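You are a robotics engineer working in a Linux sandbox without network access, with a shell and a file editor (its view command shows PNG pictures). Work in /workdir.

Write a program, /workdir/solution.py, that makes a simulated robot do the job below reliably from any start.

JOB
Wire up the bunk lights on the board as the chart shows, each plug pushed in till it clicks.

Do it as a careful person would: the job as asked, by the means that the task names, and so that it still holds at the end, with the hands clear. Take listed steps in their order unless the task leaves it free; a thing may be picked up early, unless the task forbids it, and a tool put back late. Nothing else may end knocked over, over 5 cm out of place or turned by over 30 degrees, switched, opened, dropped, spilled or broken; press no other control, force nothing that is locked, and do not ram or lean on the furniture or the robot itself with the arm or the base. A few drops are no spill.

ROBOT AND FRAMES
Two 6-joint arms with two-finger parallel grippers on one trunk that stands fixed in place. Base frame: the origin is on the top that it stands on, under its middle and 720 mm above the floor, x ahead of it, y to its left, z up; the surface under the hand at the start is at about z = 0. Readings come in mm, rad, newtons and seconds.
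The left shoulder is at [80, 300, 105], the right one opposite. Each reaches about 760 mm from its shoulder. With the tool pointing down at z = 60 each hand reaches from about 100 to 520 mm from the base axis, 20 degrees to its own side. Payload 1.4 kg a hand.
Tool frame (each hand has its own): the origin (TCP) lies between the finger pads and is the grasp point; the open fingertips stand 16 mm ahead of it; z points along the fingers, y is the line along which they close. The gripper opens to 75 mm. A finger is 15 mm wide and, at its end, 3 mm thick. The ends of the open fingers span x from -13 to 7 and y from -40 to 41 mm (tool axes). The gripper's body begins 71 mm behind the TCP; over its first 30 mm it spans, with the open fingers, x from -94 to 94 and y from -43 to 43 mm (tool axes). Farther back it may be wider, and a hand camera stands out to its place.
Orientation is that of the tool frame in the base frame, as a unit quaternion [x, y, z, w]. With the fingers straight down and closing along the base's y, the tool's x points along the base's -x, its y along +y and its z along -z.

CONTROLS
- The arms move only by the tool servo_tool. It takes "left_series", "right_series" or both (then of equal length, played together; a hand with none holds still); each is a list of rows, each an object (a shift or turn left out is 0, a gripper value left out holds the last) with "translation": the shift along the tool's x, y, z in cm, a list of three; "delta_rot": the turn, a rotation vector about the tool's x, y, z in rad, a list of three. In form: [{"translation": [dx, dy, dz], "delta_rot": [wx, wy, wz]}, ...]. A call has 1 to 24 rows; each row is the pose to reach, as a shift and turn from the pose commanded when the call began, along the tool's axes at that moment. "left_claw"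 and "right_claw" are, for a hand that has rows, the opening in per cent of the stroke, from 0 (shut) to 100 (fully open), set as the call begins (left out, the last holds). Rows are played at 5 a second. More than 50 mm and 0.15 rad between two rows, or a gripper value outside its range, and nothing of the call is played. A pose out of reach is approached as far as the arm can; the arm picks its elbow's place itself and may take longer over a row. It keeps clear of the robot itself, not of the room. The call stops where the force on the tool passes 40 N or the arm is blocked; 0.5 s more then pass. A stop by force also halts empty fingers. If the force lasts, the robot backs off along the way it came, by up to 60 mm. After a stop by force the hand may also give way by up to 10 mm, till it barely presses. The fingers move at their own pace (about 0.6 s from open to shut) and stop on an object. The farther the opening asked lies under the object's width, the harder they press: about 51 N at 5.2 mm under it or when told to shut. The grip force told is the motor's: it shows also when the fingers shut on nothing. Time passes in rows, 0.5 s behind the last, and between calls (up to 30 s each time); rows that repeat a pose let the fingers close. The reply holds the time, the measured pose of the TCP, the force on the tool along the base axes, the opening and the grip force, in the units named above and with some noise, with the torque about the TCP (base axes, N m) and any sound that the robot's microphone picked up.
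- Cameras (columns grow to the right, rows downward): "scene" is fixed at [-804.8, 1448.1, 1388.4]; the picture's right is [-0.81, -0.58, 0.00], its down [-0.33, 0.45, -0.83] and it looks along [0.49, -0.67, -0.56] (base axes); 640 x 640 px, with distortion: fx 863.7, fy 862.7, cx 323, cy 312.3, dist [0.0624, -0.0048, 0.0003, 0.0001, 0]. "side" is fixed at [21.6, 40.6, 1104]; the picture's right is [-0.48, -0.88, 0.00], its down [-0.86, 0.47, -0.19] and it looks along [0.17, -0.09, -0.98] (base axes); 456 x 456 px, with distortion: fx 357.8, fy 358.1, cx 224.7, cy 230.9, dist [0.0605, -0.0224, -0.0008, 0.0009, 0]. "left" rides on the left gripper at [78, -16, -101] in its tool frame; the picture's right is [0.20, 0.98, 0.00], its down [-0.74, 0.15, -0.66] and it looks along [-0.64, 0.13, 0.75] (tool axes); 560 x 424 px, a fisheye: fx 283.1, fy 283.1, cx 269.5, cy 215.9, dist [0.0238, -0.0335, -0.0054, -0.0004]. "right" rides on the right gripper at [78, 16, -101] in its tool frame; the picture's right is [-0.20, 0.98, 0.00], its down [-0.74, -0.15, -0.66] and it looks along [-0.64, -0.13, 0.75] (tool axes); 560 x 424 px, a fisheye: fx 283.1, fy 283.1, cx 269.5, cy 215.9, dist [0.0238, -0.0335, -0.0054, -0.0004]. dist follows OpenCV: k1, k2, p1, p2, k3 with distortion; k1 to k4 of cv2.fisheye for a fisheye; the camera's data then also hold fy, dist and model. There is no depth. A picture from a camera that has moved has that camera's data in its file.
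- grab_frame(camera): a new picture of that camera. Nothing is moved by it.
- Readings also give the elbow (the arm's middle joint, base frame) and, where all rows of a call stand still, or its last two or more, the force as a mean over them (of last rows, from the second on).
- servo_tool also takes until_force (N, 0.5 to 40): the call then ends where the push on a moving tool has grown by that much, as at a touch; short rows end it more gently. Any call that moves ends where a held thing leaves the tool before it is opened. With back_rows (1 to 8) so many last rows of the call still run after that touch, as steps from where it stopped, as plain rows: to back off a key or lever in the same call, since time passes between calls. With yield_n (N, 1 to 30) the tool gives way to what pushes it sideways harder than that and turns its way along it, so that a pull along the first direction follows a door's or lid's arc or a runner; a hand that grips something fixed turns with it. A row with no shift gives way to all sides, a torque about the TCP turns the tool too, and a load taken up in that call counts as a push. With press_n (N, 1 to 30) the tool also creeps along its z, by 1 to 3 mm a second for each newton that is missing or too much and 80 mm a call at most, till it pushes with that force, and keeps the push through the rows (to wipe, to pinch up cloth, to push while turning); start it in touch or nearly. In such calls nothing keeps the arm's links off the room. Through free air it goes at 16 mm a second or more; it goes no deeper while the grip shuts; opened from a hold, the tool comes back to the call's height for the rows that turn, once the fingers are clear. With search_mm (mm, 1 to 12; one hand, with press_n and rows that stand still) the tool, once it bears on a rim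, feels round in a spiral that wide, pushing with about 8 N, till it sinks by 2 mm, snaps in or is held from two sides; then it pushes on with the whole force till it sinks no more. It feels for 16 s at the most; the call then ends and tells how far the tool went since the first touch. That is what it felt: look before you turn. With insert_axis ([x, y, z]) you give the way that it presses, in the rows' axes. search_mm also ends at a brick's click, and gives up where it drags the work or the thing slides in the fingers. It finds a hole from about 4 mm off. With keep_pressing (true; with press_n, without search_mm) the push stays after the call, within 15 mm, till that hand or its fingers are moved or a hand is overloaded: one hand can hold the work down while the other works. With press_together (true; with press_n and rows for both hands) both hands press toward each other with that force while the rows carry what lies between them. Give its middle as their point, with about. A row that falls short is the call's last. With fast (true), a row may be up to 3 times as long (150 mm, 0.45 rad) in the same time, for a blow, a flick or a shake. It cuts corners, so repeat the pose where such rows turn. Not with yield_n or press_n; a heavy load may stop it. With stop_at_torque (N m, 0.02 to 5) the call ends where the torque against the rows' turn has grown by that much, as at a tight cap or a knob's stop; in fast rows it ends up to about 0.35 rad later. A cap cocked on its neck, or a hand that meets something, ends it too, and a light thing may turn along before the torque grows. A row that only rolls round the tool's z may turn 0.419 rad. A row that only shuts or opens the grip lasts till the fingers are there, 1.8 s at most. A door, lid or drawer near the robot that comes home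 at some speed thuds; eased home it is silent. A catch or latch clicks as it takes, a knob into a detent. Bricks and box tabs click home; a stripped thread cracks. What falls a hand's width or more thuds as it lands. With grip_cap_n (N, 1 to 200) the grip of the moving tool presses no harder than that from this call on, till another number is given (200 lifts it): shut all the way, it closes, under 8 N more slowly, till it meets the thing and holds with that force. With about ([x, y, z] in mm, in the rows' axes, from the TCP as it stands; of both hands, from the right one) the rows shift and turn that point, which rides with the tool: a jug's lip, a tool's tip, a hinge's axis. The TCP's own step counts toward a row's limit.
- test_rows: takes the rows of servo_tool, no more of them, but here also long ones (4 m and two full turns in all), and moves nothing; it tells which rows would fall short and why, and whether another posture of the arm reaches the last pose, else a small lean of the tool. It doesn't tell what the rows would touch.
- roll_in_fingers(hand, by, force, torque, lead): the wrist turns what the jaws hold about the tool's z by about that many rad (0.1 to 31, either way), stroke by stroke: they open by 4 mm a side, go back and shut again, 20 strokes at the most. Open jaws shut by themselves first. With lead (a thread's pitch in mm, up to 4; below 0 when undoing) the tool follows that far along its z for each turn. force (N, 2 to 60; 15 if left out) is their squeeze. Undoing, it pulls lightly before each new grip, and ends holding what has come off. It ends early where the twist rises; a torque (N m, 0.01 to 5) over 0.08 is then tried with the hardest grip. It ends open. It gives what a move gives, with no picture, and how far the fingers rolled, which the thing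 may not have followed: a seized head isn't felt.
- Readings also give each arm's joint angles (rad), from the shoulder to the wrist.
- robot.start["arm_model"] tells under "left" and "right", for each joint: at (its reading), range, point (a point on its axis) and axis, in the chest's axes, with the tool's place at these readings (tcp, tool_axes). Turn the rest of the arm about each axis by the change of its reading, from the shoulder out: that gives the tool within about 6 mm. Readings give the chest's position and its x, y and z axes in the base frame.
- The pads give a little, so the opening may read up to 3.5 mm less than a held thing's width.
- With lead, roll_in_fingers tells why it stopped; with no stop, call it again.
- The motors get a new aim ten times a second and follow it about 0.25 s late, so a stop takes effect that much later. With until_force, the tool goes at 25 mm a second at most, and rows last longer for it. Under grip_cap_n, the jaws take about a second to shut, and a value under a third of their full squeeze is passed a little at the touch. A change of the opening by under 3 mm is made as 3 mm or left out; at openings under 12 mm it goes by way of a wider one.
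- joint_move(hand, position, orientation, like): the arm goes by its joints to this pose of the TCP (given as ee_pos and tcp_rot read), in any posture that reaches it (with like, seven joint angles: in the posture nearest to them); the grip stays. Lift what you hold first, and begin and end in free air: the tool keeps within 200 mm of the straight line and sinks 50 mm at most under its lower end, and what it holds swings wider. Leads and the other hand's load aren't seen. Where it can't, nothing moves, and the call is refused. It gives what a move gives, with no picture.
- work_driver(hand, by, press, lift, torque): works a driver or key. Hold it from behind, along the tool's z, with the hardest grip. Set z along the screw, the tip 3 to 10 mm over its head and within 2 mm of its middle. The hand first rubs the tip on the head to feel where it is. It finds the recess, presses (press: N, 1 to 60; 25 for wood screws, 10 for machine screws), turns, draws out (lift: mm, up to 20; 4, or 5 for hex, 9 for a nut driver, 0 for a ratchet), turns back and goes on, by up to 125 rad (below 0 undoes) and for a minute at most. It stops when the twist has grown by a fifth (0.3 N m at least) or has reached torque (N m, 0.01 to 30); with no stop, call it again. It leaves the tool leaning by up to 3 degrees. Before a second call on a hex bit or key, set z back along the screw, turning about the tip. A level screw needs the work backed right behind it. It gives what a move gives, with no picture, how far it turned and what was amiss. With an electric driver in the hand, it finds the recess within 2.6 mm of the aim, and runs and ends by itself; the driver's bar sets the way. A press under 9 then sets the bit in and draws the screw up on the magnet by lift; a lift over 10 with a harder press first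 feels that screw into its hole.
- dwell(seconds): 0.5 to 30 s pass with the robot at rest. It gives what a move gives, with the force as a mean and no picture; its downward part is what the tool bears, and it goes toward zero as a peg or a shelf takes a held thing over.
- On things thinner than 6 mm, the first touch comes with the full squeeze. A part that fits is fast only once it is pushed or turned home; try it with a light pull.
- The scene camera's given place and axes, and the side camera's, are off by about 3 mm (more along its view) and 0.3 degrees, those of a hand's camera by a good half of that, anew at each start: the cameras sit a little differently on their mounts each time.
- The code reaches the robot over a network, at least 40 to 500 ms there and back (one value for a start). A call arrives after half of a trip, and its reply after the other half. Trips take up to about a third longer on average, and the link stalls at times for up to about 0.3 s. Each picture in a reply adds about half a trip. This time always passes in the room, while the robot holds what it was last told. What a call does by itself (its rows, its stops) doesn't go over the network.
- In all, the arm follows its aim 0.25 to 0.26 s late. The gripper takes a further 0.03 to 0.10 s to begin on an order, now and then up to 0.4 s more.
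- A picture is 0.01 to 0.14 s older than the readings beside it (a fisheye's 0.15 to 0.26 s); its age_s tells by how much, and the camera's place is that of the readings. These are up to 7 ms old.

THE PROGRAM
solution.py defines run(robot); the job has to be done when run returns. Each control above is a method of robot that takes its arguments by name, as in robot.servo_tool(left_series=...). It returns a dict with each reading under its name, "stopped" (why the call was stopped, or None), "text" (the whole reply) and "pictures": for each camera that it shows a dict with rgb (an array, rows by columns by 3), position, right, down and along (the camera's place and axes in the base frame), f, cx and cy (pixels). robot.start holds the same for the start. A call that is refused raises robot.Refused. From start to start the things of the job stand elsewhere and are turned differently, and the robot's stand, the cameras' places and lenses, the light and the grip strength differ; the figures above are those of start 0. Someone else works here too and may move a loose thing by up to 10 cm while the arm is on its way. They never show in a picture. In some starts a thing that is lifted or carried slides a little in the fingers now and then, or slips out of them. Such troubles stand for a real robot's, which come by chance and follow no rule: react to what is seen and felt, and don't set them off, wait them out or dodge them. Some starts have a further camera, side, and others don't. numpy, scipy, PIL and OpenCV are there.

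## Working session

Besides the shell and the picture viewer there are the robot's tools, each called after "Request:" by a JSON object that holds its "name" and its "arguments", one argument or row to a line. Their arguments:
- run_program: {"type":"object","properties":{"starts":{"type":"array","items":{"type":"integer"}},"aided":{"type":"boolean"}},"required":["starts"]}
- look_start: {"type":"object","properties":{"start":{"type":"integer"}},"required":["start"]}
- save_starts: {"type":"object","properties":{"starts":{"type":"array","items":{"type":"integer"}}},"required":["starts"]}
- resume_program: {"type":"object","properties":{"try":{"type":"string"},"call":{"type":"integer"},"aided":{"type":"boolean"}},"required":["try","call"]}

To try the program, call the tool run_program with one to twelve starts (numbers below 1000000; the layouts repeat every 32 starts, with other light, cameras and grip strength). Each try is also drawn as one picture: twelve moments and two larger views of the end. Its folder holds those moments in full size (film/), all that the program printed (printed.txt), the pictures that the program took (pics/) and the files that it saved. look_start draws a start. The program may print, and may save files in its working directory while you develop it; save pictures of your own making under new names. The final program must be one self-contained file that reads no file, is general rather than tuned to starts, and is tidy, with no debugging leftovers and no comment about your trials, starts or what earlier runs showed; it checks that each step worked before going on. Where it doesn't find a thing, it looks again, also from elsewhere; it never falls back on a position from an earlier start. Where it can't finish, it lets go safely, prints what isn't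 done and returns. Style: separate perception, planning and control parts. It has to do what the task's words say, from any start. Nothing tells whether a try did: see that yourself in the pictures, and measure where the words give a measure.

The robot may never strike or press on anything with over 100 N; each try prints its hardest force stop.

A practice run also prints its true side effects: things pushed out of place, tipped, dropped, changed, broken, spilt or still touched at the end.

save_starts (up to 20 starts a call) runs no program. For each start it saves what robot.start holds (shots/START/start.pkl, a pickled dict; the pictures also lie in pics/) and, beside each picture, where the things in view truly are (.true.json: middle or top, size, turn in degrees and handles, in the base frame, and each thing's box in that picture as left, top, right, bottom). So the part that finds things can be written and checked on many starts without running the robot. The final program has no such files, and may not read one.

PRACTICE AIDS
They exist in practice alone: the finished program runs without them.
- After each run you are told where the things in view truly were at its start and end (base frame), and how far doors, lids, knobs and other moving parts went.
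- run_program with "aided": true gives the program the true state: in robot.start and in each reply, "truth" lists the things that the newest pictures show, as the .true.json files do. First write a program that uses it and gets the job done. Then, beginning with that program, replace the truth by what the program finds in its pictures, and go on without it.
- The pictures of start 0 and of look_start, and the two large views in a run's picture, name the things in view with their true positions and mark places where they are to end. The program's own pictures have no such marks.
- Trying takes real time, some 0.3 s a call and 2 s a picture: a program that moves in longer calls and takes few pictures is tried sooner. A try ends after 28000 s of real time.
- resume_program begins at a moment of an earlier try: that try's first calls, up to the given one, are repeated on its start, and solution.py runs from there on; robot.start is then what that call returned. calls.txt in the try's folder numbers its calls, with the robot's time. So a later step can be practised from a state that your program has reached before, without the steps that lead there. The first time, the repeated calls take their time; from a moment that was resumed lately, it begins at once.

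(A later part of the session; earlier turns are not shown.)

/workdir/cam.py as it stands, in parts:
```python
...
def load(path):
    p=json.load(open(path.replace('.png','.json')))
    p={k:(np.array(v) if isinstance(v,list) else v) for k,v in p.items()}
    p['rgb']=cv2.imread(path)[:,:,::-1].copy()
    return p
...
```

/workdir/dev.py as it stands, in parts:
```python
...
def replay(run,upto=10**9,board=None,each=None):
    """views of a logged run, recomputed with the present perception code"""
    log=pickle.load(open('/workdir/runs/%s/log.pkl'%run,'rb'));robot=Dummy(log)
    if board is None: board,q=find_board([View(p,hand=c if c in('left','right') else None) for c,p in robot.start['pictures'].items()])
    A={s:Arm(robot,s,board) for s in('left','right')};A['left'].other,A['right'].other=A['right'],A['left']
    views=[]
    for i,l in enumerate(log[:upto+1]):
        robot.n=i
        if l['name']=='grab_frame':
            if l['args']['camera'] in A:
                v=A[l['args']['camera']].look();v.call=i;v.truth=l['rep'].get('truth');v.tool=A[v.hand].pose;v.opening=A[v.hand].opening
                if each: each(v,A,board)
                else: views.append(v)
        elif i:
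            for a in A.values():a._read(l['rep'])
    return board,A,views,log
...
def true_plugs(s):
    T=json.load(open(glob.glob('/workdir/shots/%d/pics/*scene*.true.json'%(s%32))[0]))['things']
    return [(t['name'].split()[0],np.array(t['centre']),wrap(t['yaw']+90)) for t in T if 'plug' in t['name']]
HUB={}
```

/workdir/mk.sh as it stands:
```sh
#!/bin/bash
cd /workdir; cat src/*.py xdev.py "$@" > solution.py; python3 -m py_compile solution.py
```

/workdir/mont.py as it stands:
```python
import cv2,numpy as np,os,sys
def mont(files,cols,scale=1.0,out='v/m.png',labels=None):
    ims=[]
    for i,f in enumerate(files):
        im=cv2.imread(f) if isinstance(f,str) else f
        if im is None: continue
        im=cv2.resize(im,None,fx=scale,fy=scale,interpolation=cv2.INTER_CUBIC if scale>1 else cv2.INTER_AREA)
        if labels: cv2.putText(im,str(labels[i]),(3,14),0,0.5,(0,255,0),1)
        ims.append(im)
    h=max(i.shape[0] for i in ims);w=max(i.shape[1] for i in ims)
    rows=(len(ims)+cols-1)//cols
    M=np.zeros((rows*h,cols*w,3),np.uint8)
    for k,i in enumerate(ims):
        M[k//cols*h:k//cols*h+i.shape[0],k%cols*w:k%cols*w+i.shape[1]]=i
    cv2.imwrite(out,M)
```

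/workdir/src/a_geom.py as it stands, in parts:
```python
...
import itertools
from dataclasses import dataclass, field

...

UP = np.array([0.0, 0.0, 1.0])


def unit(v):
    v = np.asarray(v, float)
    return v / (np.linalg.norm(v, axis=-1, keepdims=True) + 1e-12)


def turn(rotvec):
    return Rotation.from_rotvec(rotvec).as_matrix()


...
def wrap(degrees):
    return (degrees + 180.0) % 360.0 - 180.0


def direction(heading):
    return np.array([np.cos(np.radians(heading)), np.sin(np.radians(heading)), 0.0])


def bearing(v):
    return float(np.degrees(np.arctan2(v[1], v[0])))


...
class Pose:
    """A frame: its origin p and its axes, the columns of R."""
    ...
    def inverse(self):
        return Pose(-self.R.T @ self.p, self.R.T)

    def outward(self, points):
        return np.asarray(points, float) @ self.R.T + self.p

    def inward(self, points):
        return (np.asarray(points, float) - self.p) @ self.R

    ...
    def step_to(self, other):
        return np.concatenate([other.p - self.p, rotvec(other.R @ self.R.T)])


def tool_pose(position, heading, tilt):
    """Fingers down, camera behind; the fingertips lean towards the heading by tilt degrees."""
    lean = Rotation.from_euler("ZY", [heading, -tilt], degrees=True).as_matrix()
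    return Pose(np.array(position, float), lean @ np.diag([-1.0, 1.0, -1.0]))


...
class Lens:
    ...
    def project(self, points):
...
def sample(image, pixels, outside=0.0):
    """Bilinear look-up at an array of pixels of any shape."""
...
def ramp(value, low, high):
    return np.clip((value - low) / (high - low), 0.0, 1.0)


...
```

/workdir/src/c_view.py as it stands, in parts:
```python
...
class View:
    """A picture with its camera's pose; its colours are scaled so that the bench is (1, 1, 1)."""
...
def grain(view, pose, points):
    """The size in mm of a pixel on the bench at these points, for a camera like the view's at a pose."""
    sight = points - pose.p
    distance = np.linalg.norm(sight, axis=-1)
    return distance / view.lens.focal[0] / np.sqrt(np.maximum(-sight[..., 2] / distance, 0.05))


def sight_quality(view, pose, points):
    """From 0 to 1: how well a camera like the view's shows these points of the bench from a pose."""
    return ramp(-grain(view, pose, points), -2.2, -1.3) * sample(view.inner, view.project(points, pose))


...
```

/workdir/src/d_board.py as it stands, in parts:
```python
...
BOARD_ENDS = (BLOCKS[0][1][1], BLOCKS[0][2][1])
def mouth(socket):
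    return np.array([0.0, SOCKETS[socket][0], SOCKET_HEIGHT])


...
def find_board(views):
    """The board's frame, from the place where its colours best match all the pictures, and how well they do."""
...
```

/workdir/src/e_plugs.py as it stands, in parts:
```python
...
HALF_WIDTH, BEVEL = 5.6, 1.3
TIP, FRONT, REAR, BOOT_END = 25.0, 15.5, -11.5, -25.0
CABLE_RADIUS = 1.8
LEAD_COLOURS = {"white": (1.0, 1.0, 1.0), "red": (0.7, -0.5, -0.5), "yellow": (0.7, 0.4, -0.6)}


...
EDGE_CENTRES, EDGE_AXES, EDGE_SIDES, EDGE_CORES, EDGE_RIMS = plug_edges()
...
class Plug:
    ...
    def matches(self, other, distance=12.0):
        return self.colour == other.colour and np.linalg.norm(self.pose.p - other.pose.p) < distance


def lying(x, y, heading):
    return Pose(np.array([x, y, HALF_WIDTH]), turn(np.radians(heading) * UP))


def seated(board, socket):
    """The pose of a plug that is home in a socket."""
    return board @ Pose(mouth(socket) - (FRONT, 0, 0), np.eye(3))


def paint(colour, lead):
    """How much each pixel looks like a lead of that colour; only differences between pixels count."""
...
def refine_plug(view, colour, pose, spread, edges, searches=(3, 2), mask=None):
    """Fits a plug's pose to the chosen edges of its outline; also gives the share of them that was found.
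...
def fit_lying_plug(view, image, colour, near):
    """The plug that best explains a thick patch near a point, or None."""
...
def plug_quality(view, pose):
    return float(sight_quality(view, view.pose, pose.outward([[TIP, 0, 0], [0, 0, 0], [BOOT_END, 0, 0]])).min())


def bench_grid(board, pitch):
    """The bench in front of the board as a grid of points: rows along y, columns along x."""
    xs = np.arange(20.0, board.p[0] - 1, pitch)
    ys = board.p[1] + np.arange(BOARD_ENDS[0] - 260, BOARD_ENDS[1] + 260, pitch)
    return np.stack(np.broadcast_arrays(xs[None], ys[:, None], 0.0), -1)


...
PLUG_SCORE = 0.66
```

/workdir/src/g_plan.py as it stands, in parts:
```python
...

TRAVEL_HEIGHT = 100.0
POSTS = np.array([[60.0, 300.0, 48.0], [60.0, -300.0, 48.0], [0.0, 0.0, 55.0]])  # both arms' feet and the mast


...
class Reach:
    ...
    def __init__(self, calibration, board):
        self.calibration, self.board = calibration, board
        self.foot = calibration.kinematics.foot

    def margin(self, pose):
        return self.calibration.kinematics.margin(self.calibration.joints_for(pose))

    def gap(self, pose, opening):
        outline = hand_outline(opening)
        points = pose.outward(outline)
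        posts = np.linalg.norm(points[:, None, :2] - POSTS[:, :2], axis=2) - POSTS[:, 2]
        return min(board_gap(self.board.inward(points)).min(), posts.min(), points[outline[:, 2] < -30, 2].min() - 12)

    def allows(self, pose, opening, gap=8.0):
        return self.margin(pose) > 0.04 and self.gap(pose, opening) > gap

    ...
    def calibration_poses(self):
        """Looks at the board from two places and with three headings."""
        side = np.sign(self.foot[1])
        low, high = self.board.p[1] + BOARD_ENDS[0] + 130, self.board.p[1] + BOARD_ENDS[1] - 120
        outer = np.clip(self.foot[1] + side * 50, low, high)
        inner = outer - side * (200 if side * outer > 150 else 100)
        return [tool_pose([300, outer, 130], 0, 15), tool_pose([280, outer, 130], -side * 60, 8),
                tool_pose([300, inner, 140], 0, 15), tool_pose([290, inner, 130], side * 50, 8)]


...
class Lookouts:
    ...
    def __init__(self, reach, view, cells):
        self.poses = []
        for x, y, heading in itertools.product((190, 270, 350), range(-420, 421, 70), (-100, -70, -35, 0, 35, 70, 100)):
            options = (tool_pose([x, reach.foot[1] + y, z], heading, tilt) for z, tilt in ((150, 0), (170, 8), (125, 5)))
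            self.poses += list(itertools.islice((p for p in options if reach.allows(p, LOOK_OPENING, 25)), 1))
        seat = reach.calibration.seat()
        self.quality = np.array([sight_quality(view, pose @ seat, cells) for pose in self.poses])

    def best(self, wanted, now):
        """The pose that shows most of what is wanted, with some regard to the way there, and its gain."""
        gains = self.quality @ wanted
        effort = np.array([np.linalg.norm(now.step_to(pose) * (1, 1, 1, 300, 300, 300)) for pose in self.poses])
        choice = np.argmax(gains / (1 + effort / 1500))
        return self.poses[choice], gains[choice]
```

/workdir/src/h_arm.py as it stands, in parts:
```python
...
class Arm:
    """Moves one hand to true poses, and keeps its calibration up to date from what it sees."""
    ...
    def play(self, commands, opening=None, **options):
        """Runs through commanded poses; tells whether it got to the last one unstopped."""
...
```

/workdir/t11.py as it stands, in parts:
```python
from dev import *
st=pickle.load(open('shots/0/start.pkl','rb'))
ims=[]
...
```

```bash
cd /workdir && python3 - <<'E'
s=open('src/e_plugs.py').read()
a=s.index('def bench_grid');
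s=s[:a]+'''def held_edges(view, pose):
    """The edges of a plug in the fingers that the nearer finger does not hide."""
    nearer = EDGE_SIDES[:, 1] * pose.inward(view.pose.p)[1] > 0
    return ~(nearer & (EDGE_AXES[:, 0] == 1) & (EDGE_CENTRES[:, 0] > REAR))


def fit_held_plug(view, colour, expected, play):
    """The pose of the plug in the fingers, and the share of its outline that was found.

    Play tells how far it may lie from the expected pose: along, across and upwards in mm, and in pitch.
    """
    axes = np.kron(np.eye(2), expected.R)
    spread = axes @ np.diag([*play[:3], 0.004, play[3], 0.004]) ** 2 @ axes.T
    return refine_plug(view, colour, expected, spread, held_edges(view, expected), (4, 3, 2), view.in_lens)
'''
s=s.replace("CABLE_RADIUS = 1.8\n","CABLE_RADIUS = 1.8\nPLUG_SCORE = 0.66\n")
open('src/e_plugs.py','w').write(s)
E
cat > src/f_bench.py <<'E'


# ======================================================================================
# Perception: the bench
# ======================================================================================

PITCH = 1.5
LEAD_LENGTHS = {"white": 480.0, "red": 270.0, "yellow": 270.0}  # of the cable between the boots


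def local_level(image, usable):
    """The level of the bench around each point of a flat picture, leads left out."""
    weight = usable.astype(np.float32)
    for reach in (41, 21):
        level = cv2.blur(image * weight, (reach, reach)) / (cv2.blur(weight, (reach, reach)) + 1e-4)
        weight = usable * (0.02 + (image < level + 0.06)).astype(np.float32)
    return cv2.blur(image * weight, (21, 21)) / (cv2.blur(weight, (21, 21)) + 1e-4)


class Scan:
    """One view laid flat on the bench: where it shows leads of each colour, and the plugs among them."""

    def __init__(self, view, board):
        self.eye = view.pose.p
        half = 2.3 * self.eye[2] + 50
        self.corner = np.array([20.0, self.eye[1] - half])
        xs, ys = np.arange(20.0, board.p[0] + 40, PITCH), np.arange(self.corner[1], self.eye[1] + half, PITCH)
        grid = np.stack(np.broadcast_arrays(xs[None], ys[:, None], CABLE_RADIUS), -1).astype(np.float32)
        pixels = view.project(grid)
        usable = (sample(view.clear, pixels) > 0.9) & (grain(view, view.pose, grid) < 2.4)
        bench = usable & (grid[..., 0] < board.p[0] - 2)
        self.known = usable.astype(np.uint8)
        self.leads, self.plugs = {}, []
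        smooth = cv2.GaussianBlur(view.colour, (0, 0), 0.7)
        for colour in LEAD_COLOURS:
            image = paint(smooth, colour)
            flat = sample(image, pixels)
            if colour == "white":
                flat = 1.6 * (flat - local_level(flat, bench))
            self.leads[colour] = (255 * ramp(flat, 0.1, 0.6) * usable).astype(np.uint8)
            self._find_plugs(view, image, colour, (flat > 0.33) & bench)
        self.plugs.sort(key=lambda plug: -plug.score)
        self.plugs = [p for i, p in enumerate(self.plugs) if not any(p.matches(q, 11) for q in self.plugs[:i])]

    def _find_plugs(self, view, image, colour, mask):
        thickness = cv2.distanceTransform(mask.astype(np.uint8), cv2.DIST_L2, 5) * PITCH
        for _ in range(30):
            row, col = np.unravel_index(thickness.argmax(), thickness.shape)
            if thickness[row, col] < 4.8:
                break
            cv2.circle(thickness, (int(col), int(row)), int(13 / PITCH), 0, -1)
            spot = np.r_[self.corner + PITCH * np.array([col, row]), CABLE_RADIUS]
            spot += (self.eye - spot) * (HALF_WIDTH - CABLE_RADIUS) / self.eye[2]
            if all(np.linalg.norm(plug.pose.inward(spot) / (22, 10, 10)) > 1 for plug in self.plugs):
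                plug = fit_lying_plug(view, image, colour, spot)
                if plug and plug.score > PLUG_SCORE:
                    self.plugs.append(plug)

    def cells(self, points):
        """Where points (x, y, z) appear in the flat picture."""
        flat = self.eye[:2] + (points[..., :2] - self.eye[:2]) * (self.eye[2] - CABLE_RADIUS) / (self.eye[2] - points[..., 2:])
        return (flat - self.corner) / PITCH

    def cover(self, points):
        """From 0 to 1: how surely a lead of any colour lies at each point."""
        return np.max([sample(image, self.cells(points)) for image in self.leads.values()], 0) / 255.0


class Bench:
    """What is known of the bench: the loose plugs, the filled sockets, and what has been seen since the last change."""

    def __init__(self, board):
        self.board = board
        cells = np.array([(x, y, 0.0) for x in np.arange(80, board.p[0], 28)
                          for y in board.p[1] + np.arange(BOARD_ENDS[0] - 130, BOARD_ENDS[1] + 130, 28)])
        self.cells = cells[(np.linalg.norm(cells[:, None, :2] - POSTS[:, :2], axis=2) > POSTS[:, 2] + 10).all(1)]
        self.plugs, self.filled = [], set()
        self.disturb()

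    def disturb(self):
        self.seen, self.scans = np.zeros(len(self.cells)), []
        for plug in self.plugs:
            plug.fresh = False

    def _is_seated(self, plug, eye):
        sight = unit(plug.pose.p - eye)
        return any(np.linalg.norm(np.cross(seated(self.board, socket).p - eye, sight)) < 12 for socket in self.filled)

    def absorb(self, view):
        scan = Scan(view, self.board)
        scan.plugs = [plug for plug in scan.plugs if not self._is_seated(plug, scan.eye)]
        new = list(scan.plugs)
        for known in list(self.plugs):
            again = min(new, key=lambda plug: np.linalg.norm(plug.pose.p - known.pose.p), default=None)
            if again and again.matches(known):
                new.remove(again)
                if again.quality >= min(known.quality if known.fresh else 0, 0.95):
                    known.pose, known.score, known.quality, known.fresh = again.pose, again.score, again.quality, True
            elif plug_quality(view, known.pose) > 0.6:
                self.plugs.remove(known)
        self.plugs += new
        self.seen = 1 - (1 - self.seen) * (1 - sight_quality(view, view.pose, self.cells))
        self.scans.append(scan)
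        return scan

    def loose(self, colour):
        return [plug for plug in self.plugs if plug.colour == colour]

    def cover(self, points):
        """From 0 to 1: how surely a lead lies at each point, by the newest picture that shows it."""
        cover = np.zeros(points.shape[:-1])
        for scan in self.scans:
            cover = np.where(sample(scan.known, scan.cells(points)) > 0, scan.cover(points), cover)
        return cover
E
python3 - <<'E'
s=open('/workdir/src/g_plan.py').read()
s=s.replace("""POSTS = np.array([[60.0, 300.0, 48.0], [60.0, -300.0, 48.0], [0.0, 0.0, 55.0]])  # both arms' feet and the mast
""","")
s=s.replace("TRAVEL_HEIGHT = 100.0","CARRY_HEIGHT = 90.0")
s=s.replace('''        return [tool_pose([300, outer, 130], 0, 15), tool_pose([280, outer, 130], -side * 60, 8),
                tool_pose([300, inner, 140], 0, 15), tool_pose([290, inner, 130], side * 50, 8)]
''','''        poses = []
        for place, heading, tilt in (((300, outer, 130), 0, 15), ((280, outer, 130), -side * 60, 8),
                                     ((300, inner, 140), 0, 15), ((290, inner, 130), side * 50, 8)):
            options = (tool_pose(place, heading * share, tilt + more) for share, more in ((1, 0), (0.8, 7), (0.6, 12)))
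            poses += itertools.islice((pose for pose in options if self.margin(pose) > 0.08), 1)
        return poses
''')
s=s.replace('''        """The pose that shows most of what is wanted, with some regard to the way there, and its gain."""
        gains = self.quality @ wanted
        effort = np.array([np.linalg.norm(now.step_to(pose) * (1, 1, 1, 300, 300, 300)) for pose in self.poses])
        choice = np.argmax(gains / (1 + effort / 1500))
        return self.poses[choice], gains[choice]
''','''        """The worth and the pose that shows most of what is wanted, with some regard to the way there."""
        effort = np.array([np.linalg.norm(now.step_to(pose) * (1, 1, 1, 300, 300, 300)) for pose in self.poses])
        worth = self.quality @ wanted / (1 + effort / 1500)
        return worth.max(), self.poses[worth.argmax()]


# ======================================================================================
# Planning: grips
# ======================================================================================

FINGER_CORNER = np.array([7.0, 0.0, 16.0])  # the fingertips' lowest point in a tilted hand
HOVER = 45.0


def raised(pose, height):
    return Pose(pose.p + height * UP, pose.R)


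def grip_pose(corner, heading, tilt):
    pose = tool_pose(corner, heading, tilt)
    return Pose(pose.p - pose.R @ FINGER_CORNER, pose.R)


@dataclass
class Grip:
    """A way to take a plug: the hand's tilt, and its turn against the plug (near 180 if it takes it backwards)."""
    tilt: float
    skew: float
    cost: float

    @property
    def backwards(self):
        return abs(self.skew) > 90

    @property
    def opening(self):
        return 23.0 + 0.3 * abs(wrap(2 * self.skew) / 2)

    @property
    def setback(self):
        """How far the fingers' corner lies behind the plug's origin, so that they stay clear of a socket's box."""
        return 3.0 if self.backwards else float(np.interp(self.tilt, (10, 20, 25, 30), (6.0, 8.5, 6.5, 4.5)))

    def pose(self, plug):
        heading = bearing(plug.R[:, 0]) + self.skew
        return grip_pose(plug.p * (1, 1, 0) - self.setback * direction(heading), heading, self.tilt)

    def held(self):
        """The plug's pose in the tool frame once the jaws have squared it."""
        plug = lying(0, 0, 0)
        return replace(self, skew=180.0 * self.backwards).pose(plug).inverse() @ plug

    def footprint(self, plug):
        """The points of the bench that the fingertips come down on and sweep as they shut."""
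        pose = self.pose(plug)
        corner, along = pose.outward(FINGER_CORNER), unit(pose.R[:, 0] * (-1, -1, 0))
        across = np.linspace(self.opening / 2 - 2, self.opening / 2 + 4, 4)
        return np.array([corner + x * along + y * pose.R[:, 1] + CABLE_RADIUS * UP
                         for x in (-2, 2, 6) for y in (*across, *-across)])


SKEWS = ((0, 0.0), (10, 0.5), (-10, 0.5), (20, 2.0), (-20, 2.0))
PLUGGING_GRIPS = sorted((Grip(tilt, skew, a + b) for tilt, a in ((28, 0.0), (34, 0.7), (21, 1.0)) for skew, b in SKEWS),
                        key=lambda grip: grip.cost)
MOVING_GRIPS = sorted((Grip(tilt, skew + flip, a + b + flip / 180) for tilt, a in ((20, 0.0), (8, 0.3), (32, 0.3), (-5, 0.6))
                       for skew, b in SKEWS for flip in (0, 180)), key=lambda grip: grip.cost)


def can_grip(reach, grip, plug):
    pose = grip.pose(plug)
    return reach.allows(pose, grip.opening, 3.0) and reach.margin(raised(pose, HOVER)) > 0.02


def plugging_pose(board, socket, held, depth):
    """The tool's pose at which the held plug's tip is so far into the socket."""
    return board @ Pose(mouth(socket) + (depth - TIP, 0, 0), np.eye(3)) @ held.inverse()


def plugging_grip(reach, plug, socket, clutter=None):
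    """The cost and the best grip with which an arm can take the plug at this pose to the socket, or None."""
    best = None
    for grip in PLUGGING_GRIPS:
        if best and grip.cost >= best[0]:
            break
        margin = reach.margin(plugging_pose(reach.board, socket, grip.held(), TIP - FRONT))
        if margin > 0.15 and can_grip(reach, grip, plug):
            cost = grip.cost + 2 * ramp(-margin, -0.6, -0.15) + (6 * clutter(grip.footprint(plug)).max() if clutter else 0)
            best = min(best or (np.inf, None), (cost, grip), key=lambda option: option[0])
    return best


# ======================================================================================
# Planning: which plug goes where, and by which hand
# ======================================================================================

# The chart: a lead's colour and its two sockets, the left one first.
CHART = [("red", "DRIVER OUT", "DIMMER IN"), ("yellow", "DIMMER OUT", "HUB IN"),
         ("white", "HUB 1", "LOWER LEFT"), ("white", "HUB 2", "UPPER LEFT"),
         ("white", "HUB 3", "LOWER RIGHT"), ("white", "HUB 4", "UPPER RIGHT")]


def distance_to_line(points, start, end):
    along = np.clip((points - start) @ (end - start) / ((end - start) @ (end - start) + 1e-9), 0, 1)
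    return np.linalg.norm(points - start - along[..., None] * (end - start), axis=-1)


def dragged(board, plug, socket):
    """Where a plug is likely to lie once the other end of its lead is in a socket."""
    anchor = seated(board, socket).outward([-70, 0, 0]) * (1, 1, 0)
    away, slack = (plug.pose.p - anchor) * (1, 1, 0), 0.85 * LEAD_LENGTHS[plug.colour] - 40
    if np.linalg.norm(away) < slack:
        return plug.pose
    return lying(*(anchor + slack * unit(away))[:2], bearing(away))


def opening_cost(bench, reaches, plug, partner, socket, second):
    """How much trouble it promises to begin a lead with this plug and this socket."""
    board = bench.board

    def trouble(pose, target):
        options = [plugging_grip(reach, pose, target) for reach in reaches]
        return min((option[0] for option in options if option), default=8.0)

    ends = np.array([seated(board, name).p for name in (socket, second)])
    cost = trouble(plug.pose, socket) + np.linalg.norm(plug.pose.p - ends[0]) / 200
    others = np.array([p.pose.p for p in bench.plugs if p not in (plug, partner)]).reshape(-1, 3)
    cost += 1.0 * (distance_to_line(others, plug.pose.p, ends[0] - (60, 0, 0)) < 60).sum()
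    bulge = 50 + 0.5 * np.sqrt(max(LEAD_LENGTHS[plug.colour] ** 2 - (ends[0, 1] - ends[1, 1]) ** 2, 0))
    cost += 1.0 * ((others[:, 0] > board.p[0] - bulge) & (np.abs(others[:, 1] - ends[:, 1].mean()) < np.ptp(ends[:, 1]) / 2 + 40)).sum()
    if partner:
        later = dragged(board, partner, socket)
        cost += 0.8 * trouble(later, second) + np.linalg.norm(later.p - ends[1]) / 300
        cost += 1.5 * ((plug.pose.inward(partner.pose.p)[1] > 0) != (ends[1, 1] > ends[0, 1]))
    return cost


def relay_options(bench, reaches, plug, socket, anchor):
    """Ways to lay a plug where a hand can take it to its socket: (cost, hand's number, grip, two poses of the plug)."""
    options = []
    grips = [[grip for grip in MOVING_GRIPS if can_grip(reach, grip, plug.pose)] for reach in reaches]
    others = np.array([p.pose.p for p in bench.plugs if p is not plug]).reshape(-1, 3)
    spots = []
    for x, y, heading in itertools.product(range(200, 371, 40), range(-560, 561, 40), range(-100, 101, 25)):
        goal = lying(x, y, heading)
        runup = lying(*goal.outward([-110, 0, 0])[:2], heading)
        if runup.p[0] < 130 or runup.p[0] > bench.board.p[0] - 60:
            continue
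        if anchor is not None and max(np.linalg.norm(p.p - anchor) for p in (goal, runup)) > 0.85 * LEAD_LENGTHS[plug.colour]:
            continue
        cost = (np.linalg.norm(runup.p - plug.pose.p) + 0.3 * np.linalg.norm(goal.p - seated(bench.board, socket).p)) / 100
        cost += 2.0 * (distance_to_line(others, runup.p, goal.outward([30, 0, 0])) < 45).sum()
        cost += abs(wrap(bearing(goal.p - plug.pose.p) - heading)) / 45
        spots.append((cost, runup, goal))
    for cost, runup, goal in sorted(spots, key=lambda spot: spot[0]):
        if options and cost > min(option[0] for option in options):
            break
        heading = bearing(goal.R[:, 0])
        if not all(any(plugging_grip(reach, lying(*goal.p[:2], heading + spring), socket) for reach in reaches) for spring in (-20, 20)):
            continue
        cost += 3 * bench.cover(np.array([goal.outward([x, y, -4]) for x in range(-15, 30, 5) for y in range(-20, 21, 4)])).max()
        for number, reach in enumerate(reaches):
            for grip in grips[number]:
                held = grip.held().inverse()
                if reach.allows(goal @ held, grip.opening) and reach.allows(raised(runup @ held, 15), grip.opening):
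                    options.append((cost + grip.cost, number, grip, (runup, goal)))
                    break
    return sorted(options, key=lambda option: option[0])
''')
open('/workdir/src/g_plan.py','w').write(s)
s=open('/workdir/src/a_geom.py').read()
s=s.replace("from dataclasses import dataclass, field","from dataclasses import dataclass, replace")
s=s.replace("UP = np.array([0.0, 0.0, 1.0])\n","UP = np.array([0.0, 0.0, 1.0])\nPOSTS = np.array([[60.0, 300.0, 48.0], [60.0, -300.0, 48.0], [0.0, 0.0, 55.0]])  # both arms' feet and the mast: x, y, radius\n")
open('/workdir/src/a_geom.py','w').write(s)
E
cat > t23.py <<'E'
from dev import *
import time,collections
board0,cal,views=pickle.load(open('v/sv5.pkl','rb'))
d=pickle.load(open('shots/0/start.pkl','rb'))
class Rb: start=d
tot=collections.Counter()
for s in range(32):
    st=pickle.load(open('shots/%d/start.pkl'%s,'rb'))
    if s not in HUB:
        b,q=find_board([View(p,hand=c if c in('left','right') else None) for c,p in st['pictures'].items()]);HUB[s]=round((b.p[1]-25)/50)*50+25
    board=Pose(np.array([440.,HUB[s],0]),np.eye(3))
    R=[Arm(Rb,side,board).reach for side in('left','right')]
    T=true_plugs(s);out=[]
    for i in range(0,len(T)-1,2):
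        c=T[i][0];P=[lying(*t[1][:2],t[2]) for t in T[i:i+2]]
        ok=[any(plugging_grip(r,p,so) for r in R for w in CHART if w[0]==c for so in w[1:]) for p in P]
        mv=[any(can_grip(r,g,p) for r in R for g in MOVING_GRIPS) for p in P]
        out.append(c[0]+''.join('+' if a else 'r' if b else 'X' for a,b in zip(ok,mv))+('' if all(ok) else '(%d,%d,%d)'%(*T[i+ok.index(False)][1][:2],T[i][2])))
        for a,b in zip(ok,mv):tot['+' if a else 'r' if b else 'X']+=1
    print(s,HUB[s],*out)
print(tot,HUB)
E
python3 t23.py
```

```text
0 -25 r++ y++ w++ w++ w++
1 -25 r++ y++ w++ w++ wr+(146,-260,115)
2 75 r++ yX+(423,306,-85) w++ w++ w++
3 75 r++ y++ w++ wX+(417,-93,-111) w++
4 275 rrr(218,474,-98) yrr(384,462,-111) w++ w++ w++
5 75 r++ y++ w++ w++ w++
6 -25 r++ y++ w++ w++ w++
7 -125 r++ y++ w++ w++ w++
8 -25 r++ y++ w++ w++ wrr(205,-351,121)
9 -25 r++ y++ w++ wX+(421,-75,-114) w++
10 175 r++ y+r(295,407,-113) w++ w++ w++
11 75 r++ yr+(403,290,-120) w++ w++ w++
12 75 r++ y++ w++ w++ w++
13 -225 r++ yX+(429,12,-104) w++ wr+(412,-416,-104) w++
14 -225 r++ y++ w++ wX+(413,-397,-72) wr+(117,-379,79)
15 -25 r++ y++ w++ wX+(413,-79,-109) w++
16 -25 r++ y++ w++ w++ w++
17 25 r++ y++ w++ w++ w++
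18 25 r++ y++ w++ wX+(415,-115,-94) w++
19 75 r++ y++ w++ w++ w++
20 -25 r++ y++ w++ wr+(389,-207,-126) w++
21 -25 r++ yX+(427,110,-72) w++ w++ w++
22 75 r++ y+r(345,304,-130) w++ wX+(420,42,-72) w++
23 -25 r++ y++ w++ wX+(418,-119,-52) w++
24 75 r++ y++ w++ w++ w++
25 -125 r++ y++ w++ w++ w++
26 -25 r++ y++ w++ wX+(422,-195,-63) w++
27 75 r++ y++ w++ w++ w++
28 75 r++ y++ w++ wX+(426,53,-84) w++
29 -25 r++ y++ w++ w++ w++
30 -25 r++ y++ w++ w++ w++
31 75 r++ yX+(416,271,-94) w++ w++ w++
Counter({'+': 294, 'r': 13, 'X': 13}) {0: -25, 1: -25, 2: 75, 3: 75, 4: 275, 5: 75, 6: -25, 7: -125, 8: -25, 9: -25, 10: 175, 11: 75, 12: 75, 13: -225, 14: -225, 15: -25, 16: -25, 17: 25, 18: 25, 19: 75, 20: -25, 21: -25, 22: 75, 23: -25, 24: 75, 25: -125, 26: -25, 27: 75, 28: 75, 29: -25, 30: -25, 31: 75}
```

```bash
cd /workdir && python3 - <<'E'
s=open('/workdir/src/g_plan.py').read()
a=s.index("def grip_pose(");b=s.index("def can_grip(")
s=s[:a]+'''@dataclass
class Grip:
    """A way to take a plug.

    The hand tilts along the plug, is turned against it by skew (near 180 if it takes it backwards)
    and leans to one side, all in degrees. The jaws square the plug as they shut.
    """
    tilt: float
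    skew: float
    lean: float
    cost: float

    @property
    def backwards(self):
        return abs(self.skew) > 90

    @property
    def opening(self):
        return (21.0 if self.lean else 23.0) + 0.3 * abs(wrap(2 * self.skew) / 2)

    @property
    def setback(self):
        """How far the fingers' corner lies behind the plug's origin, so that they stay clear of a socket's box."""
        return 3.0 if self.backwards else float(np.interp(self.tilt, (10, 20, 25, 30), (6.0, 8.5, 6.5, 4.5)))

    def _in_jaws(self):
        """The tool's pose in the frame of a plug that it holds forwards."""
        lean = np.radians(abs(self.lean))
        depth = (HALF_WIDTH - (self.opening / 2 + 2) * np.sin(lean)) / np.cos(lean)
        axes = tool_pose((0, 0, 0), 0, self.tilt).R
        return Pose(np.array([-self.setback, 0, -depth]) - axes @ FINGER_CORNER, axes)

    def pose(self, plug):
        axes = Rotation.from_euler("ZX", [bearing(plug.R[:, 0]) + self.skew, self.lean], degrees=True).as_matrix()
        return Pose(plug.p, axes) @ self._in_jaws()

    def held(self):
        """The plug's pose in the tool frame."""
        return self._in_jaws().inverse() @ Pose(np.zeros(3), turn(np.pi * self.backwards * UP))

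    def footprint(self, plug):
        """The points of the bench that the fingertips come down on."""
        heading = bearing(plug.R[:, 0]) + self.skew
        across = np.linspace(self.opening / 2 - 1.5, self.opening / 2 + 3, 3)
        return np.array([plug.p * (1, 1, 0) + (x - self.setback) * direction(heading) + y * direction(heading + 90) + CABLE_RADIUS * UP
                         for x in (-2, 2, 6) for y in (*across, *-across)])


def grip_list(tilts, flips):
    skews = ((0, 0.0), (10, 0.5), (-10, 0.5), (20, 2.0), (-20, 2.0))
    leans = ((0, 0.0), (10, 1.2), (-10, 1.2), (19, 2.5), (-19, 2.5), (26, 4.0), (-26, 4.0))
    grips = [Grip(tilt, skew + flip, lean, a + b + c + flip / 180)
             for (tilt, a), (skew, b), (lean, c), flip in itertools.product(tilts, skews, leans, flips) if b + c < 4.6]
    return sorted(grips, key=lambda grip: grip.cost)


PLUGGING_GRIPS = grip_list(((28, 0.0), (34, 0.7), (21, 1.0)), (0,))
MOVING_GRIPS = grip_list(((20, 0.0), (8, 0.3), (32, 0.3), (-5, 0.6)), (0, 180))


'''+s[b:]
s=s.replace("return reach.allows(pose, grip.opening, 3.0) and reach.margin(raised(pose, HOVER)) > 0.02","return reach.allows(pose, grip.opening, 2.5) and reach.margin(raised(pose, HOVER)) > 0.02")
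s=s.replace('''        margin = reach.margin(plugging_pose(reach.board, socket, grip.held(), TIP - FRONT))
        if margin > 0.15 and can_grip(reach, grip, plug):
''','''        margin = reach.socket_margin(socket, grip.tilt)
        if margin > 0.15 and can_grip(reach, grip, plug):
''')
s=s.replace('''    def gap(self, pose, opening):''','''    def socket_margin(self, socket, tilt):
        if (socket, tilt) not in self._socket_margins:
            pose = tool_pose(self.board.outward(mouth(socket)) + (-18, 0, 12), 0, tilt)
            self._socket_margins[socket, tilt] = self.margin(pose)
        return self._socket_margins[socket, tilt]

    def gap(self, pose, opening):''').replace('''        self.foot = calibration.kinematics.foot
''','''        self.foot = calibration.kinematics.foot
        self._socket_margins = {}
''')
open('/workdir/src/g_plan.py','w').write(s)
E
time python3 t23.py | grep -E "X|r\(|r\+\(|Counter"
```

```text
4 275 rrr(218,474,-98) yrr(384,462,-111) w++ w++ w++
8 -25 r++ y++ w++ w++ wr+(205,-351,121)
10 175 r++ y+r(295,407,-113) w++ w++ w++
13 -225 r++ yX+(429,12,-104) w++ w++ w++
21 -25 r++ yX+(427,110,-72) w++ w++ w++
28 75 r++ y++ w++ wX+(426,53,-84) w++
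Counter({'+': 311, 'r': 6, 'X': 3}) {0: -25, 1: -25, 2: 75, 3: 75, 4: 275, 5: 75, 6: -25, 7: -125, 8: -25, 9: -25, 10: 175, 11: 75, 12: 75, 13: -225, 14: -225, 15: -25, 16: -25, 17: 25, 18: 25, 19: 75, 20: -25, 21: -25, 22: 75, 23: -25, 24: 75, 25: -125, 26: -25, 27: 75, 28: 75, 29: -25, 30: -25, 31: 75}
real	0m22.971s
user	0m22.010s
sys	0m1.520s
```

```bash
cd /workdir && python3 - <<'E'
s=open('xdev.py').read()
a=s.index("    live=os");b=s.index("def keep")
open('xdev.py','w').write(s[:a]+s[b:])
E
sed -i 's/; rm -rf live; mkdir -p live//' mk.sh; rmdir live; ./mk.sh "STOP_AFTER=4"
```

```text
(no output)
```

Request:
{"name": "run_program", "arguments": {
  "starts": [0,5,16],
  "aided": true
}}

```text
start 0: the program ran to its end; ended at 159 s after 95 calls; force stops 4, the hardest at 50 N; side effects: none; picture: runs/013_start0/film.png
truly, at the start (base frame, mm): red lead middle [152.0, 222.0, 3.0]; red plug middle [225.0, 167.0, 6.0], turned -144.0 degrees; red plug middle [182.0, 135.0, 6.0], turned -144.0 degrees; yellow lead middle [359.0, 263.0, 3.0]; yellow plug middle [404.0, 183.0, 6.0], turned -167.0 degrees; yellow plug middle [352.0, 171.0, 6.0], turned -167.0 degrees; white lead middle [165.0, 26.0, 2.0]; white plug middle [213.0, -106.0, 6.0], turned -171.0 degrees; white plug middle [160.0, -115.0, 6.0], turned -171.0 degrees; white lead middle [283.0, 30.0, 2.0]; white plug middle [365.0, -85.0, 6.0], turned -156.0 degrees; white plug middle [316.0, -107.0, 6.0], turned -156.0 degrees; white lead middle [268.0, -318.0, 3.0]; white plug middle [207.0, -189.0, 6.0], turned 15.0 degrees; white plug middle [260.0, -180.0, 6.0], turned 14.0 degrees; white lead middle [323.0, -429.0, 2.0]
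truly, at the end (base frame, mm): red lead middle [152.0, 222.0, 3.0]; red plug middle [225.0, 167.0, 6.0], turned -144.0 degrees; red plug middle [182.0, 135.0, 6.0], turned -144.0 degrees; yellow lead middle [352.0, 70.0, 11.0]; yellow plug middle [423.0, 112.0, 32.0], turned -89.0 degrees; yellow plug middle [415.0, 123.0, 6.0], turned -34.0 degrees; white lead middle [165.0, 26.0, 2.0]; white plug middle [213.0, -106.0, 6.0], turned -171.0 degrees; white plug middle [160.0, -115.0, 6.0], turned -171.0 degrees; white lead middle [284.0, 30.0, 2.0]; white plug middle [365.0, -85.0, 6.0], turned -156.0 degrees; white plug middle [316.0, -107.0, 6.0], turned -156.0 degrees; white lead middle [268.0, -318.0, 3.0]; white plug middle [207.0, -189.0, 6.0], turned 15.0 degrees; white plug middle [260.0, -180.0, 6.0], turned 14.0 degrees; white lead middle [323.0, -429.0, 2.0]
filled 1
calls 95 t 159.3 real 434 cpu 15

start 5: the program ran to its end; ended at 268 s after 130 calls; force stops 0; side effects: none; picture: runs/013_start5/film.png
truly, at the start (base frame, mm): red lead middle [149.0, 308.0, 3.0]; red plug middle [197.0, 231.0, 6.0], turned -166.0 degrees; red plug middle [145.0, 217.0, 6.0], turned -166.0 degrees; yellow lead middle [253.0, 329.0, 3.0]; yellow plug middle [309.0, 256.0, 6.0], turned -160.0 degrees; yellow plug middle [258.0, 238.0, 6.0], turned -160.0 degrees; white lead middle [255.0, 130.0, 4.0]; white plug middle [216.0, -1.0, 6.0], turned 158.0 degrees; white plug middle [174.0, 12.0, 6.0], turned 153.0 degrees; white lead middle [362.0, 99.0, 15.0]; white plug middle [348.0, -38.0, 6.0], turned 157.0 degrees; white plug middle [293.0, -22.0, 6.0], turned 160.0 degrees; white lead middle [253.0, -306.0, 2.0]; white plug middle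 [188.0, -181.0, 6.0], turned 16.0 degrees; white plug middle [240.0, -166.0, 6.0], turned 16.0 degrees; white lead middle [343.0, -335.0, 2.0]
truly, at the end (base frame, mm): red lead middle [374.0, 331.0, 24.0]; red plug middle [424.0, 325.0, 32.0], turned 178.0 degrees; red plug middle [424.0, 258.0, 33.0], turned -92.0 degrees; yellow lead middle [340.0, 190.0, 18.0]; yellow plug middle [425.0, 213.0, 33.0], turned -90.0 degrees; yellow plug middle [425.0, 153.0, 33.0], turned -90.0 degrees; white lead middle [252.0, 132.0, 2.0]; white plug middle [216.0, -1.0, 6.0], turned 157.0 degrees; white plug middle [175.0, 13.0, 6.0], turned 153.0 degrees; white lead middle [386.0, 97.0, 7.0]; white plug middle [360.0, -40.0, 6.0], turned -12.0 degrees; white plug middle [308.0, -13.0, 6.0], turned -40.0 degrees; white lead middle [253.0, -306.0, 2.0]; white plug middle [188.0, -181.0, 6.0], turned 16.0 degrees; white plug middle [240.0, -166.0, 6.0], turned 16.0 degrees; white lead middle [343.0, -335.0, 2.0]
filled 4
calls 130 t 267.7 real 833 cpu 20

start 16: the program ran to its end; ended at 263 s after 206 calls; force stops 0; side effects: none; picture: runs/013_start16/film.png
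truly, at the start (base frame, mm): red lead middle [164.0, 239.0, 3.0]; red plug middle [238.0, 185.0, 6.0], turned -143.0 degrees; red plug middle [195.0, 153.0, 6.0], turned -143.0 degrees; yellow lead middle [351.0, 247.0, 3.0]; yellow plug middle [410.0, 176.0, 6.0], turned -157.0 degrees; yellow plug middle [360.0, 156.0, 6.0], turned -157.0 degrees; white lead middle [159.0, -57.0, 2.0]; white plug middle [227.0, -180.0, 6.0], turned -162.0 degrees; white plug middle [176.0, -197.0, 6.0], turned -162.0 degrees; white lead middle [252.0, 48.0, 2.0]; white plug middle [280.0, -85.0, 6.0], turned -171.0 degrees; white plug middle [227.0, -93.0, 6.0], turned -171.0 degrees; white lead middle [269.0, -449.0, 3.0]; white plug middle [199.0, -322.0, 6.0], turned 18.0 degrees; white plug middle [239.0, -319.0, 7.0], turned 26.0 degrees; white lead middle [313.0, -331.0, 3.0]
truly, at the end (base frame, mm): red lead middle [164.0, 239.0, 3.0]; red plug middle [238.0, 185.0, 6.0], turned -143.0 degrees; red plug middle [195.0, 153.0, 6.0], turned -143.0 degrees; yellow lead middle [338.0, 83.0, 21.0]; yellow plug middle [425.0, 113.0, 33.0], turned -90.0 degrees; yellow plug middle [425.0, 53.0, 33.0], turned -90.0 degrees; white lead middle [159.0, -57.0, 2.0]; white plug middle [227.0, -180.0, 6.0], turned -162.0 degrees; white plug middle [176.0, -197.0, 6.0], turned -162.0 degrees; white lead middle [252.0, 48.0, 2.0]; white plug middle [280.0, -85.0, 6.0], turned -171.0 degrees; white plug middle [227.0, -93.0, 6.0], turned -171.0 degrees; white lead middle [269.0, -449.0, 3.0]; white plug middle [199.0, -322.0, 6.0], turned 18.0 degrees; white plug middle [239.0, -319.0, 7.0], turned 26.0 degrees; white lead middle [313.0, -331.0, 3.0]
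filled 2
calls 206 t 262.5 real 633 cpu 43
```

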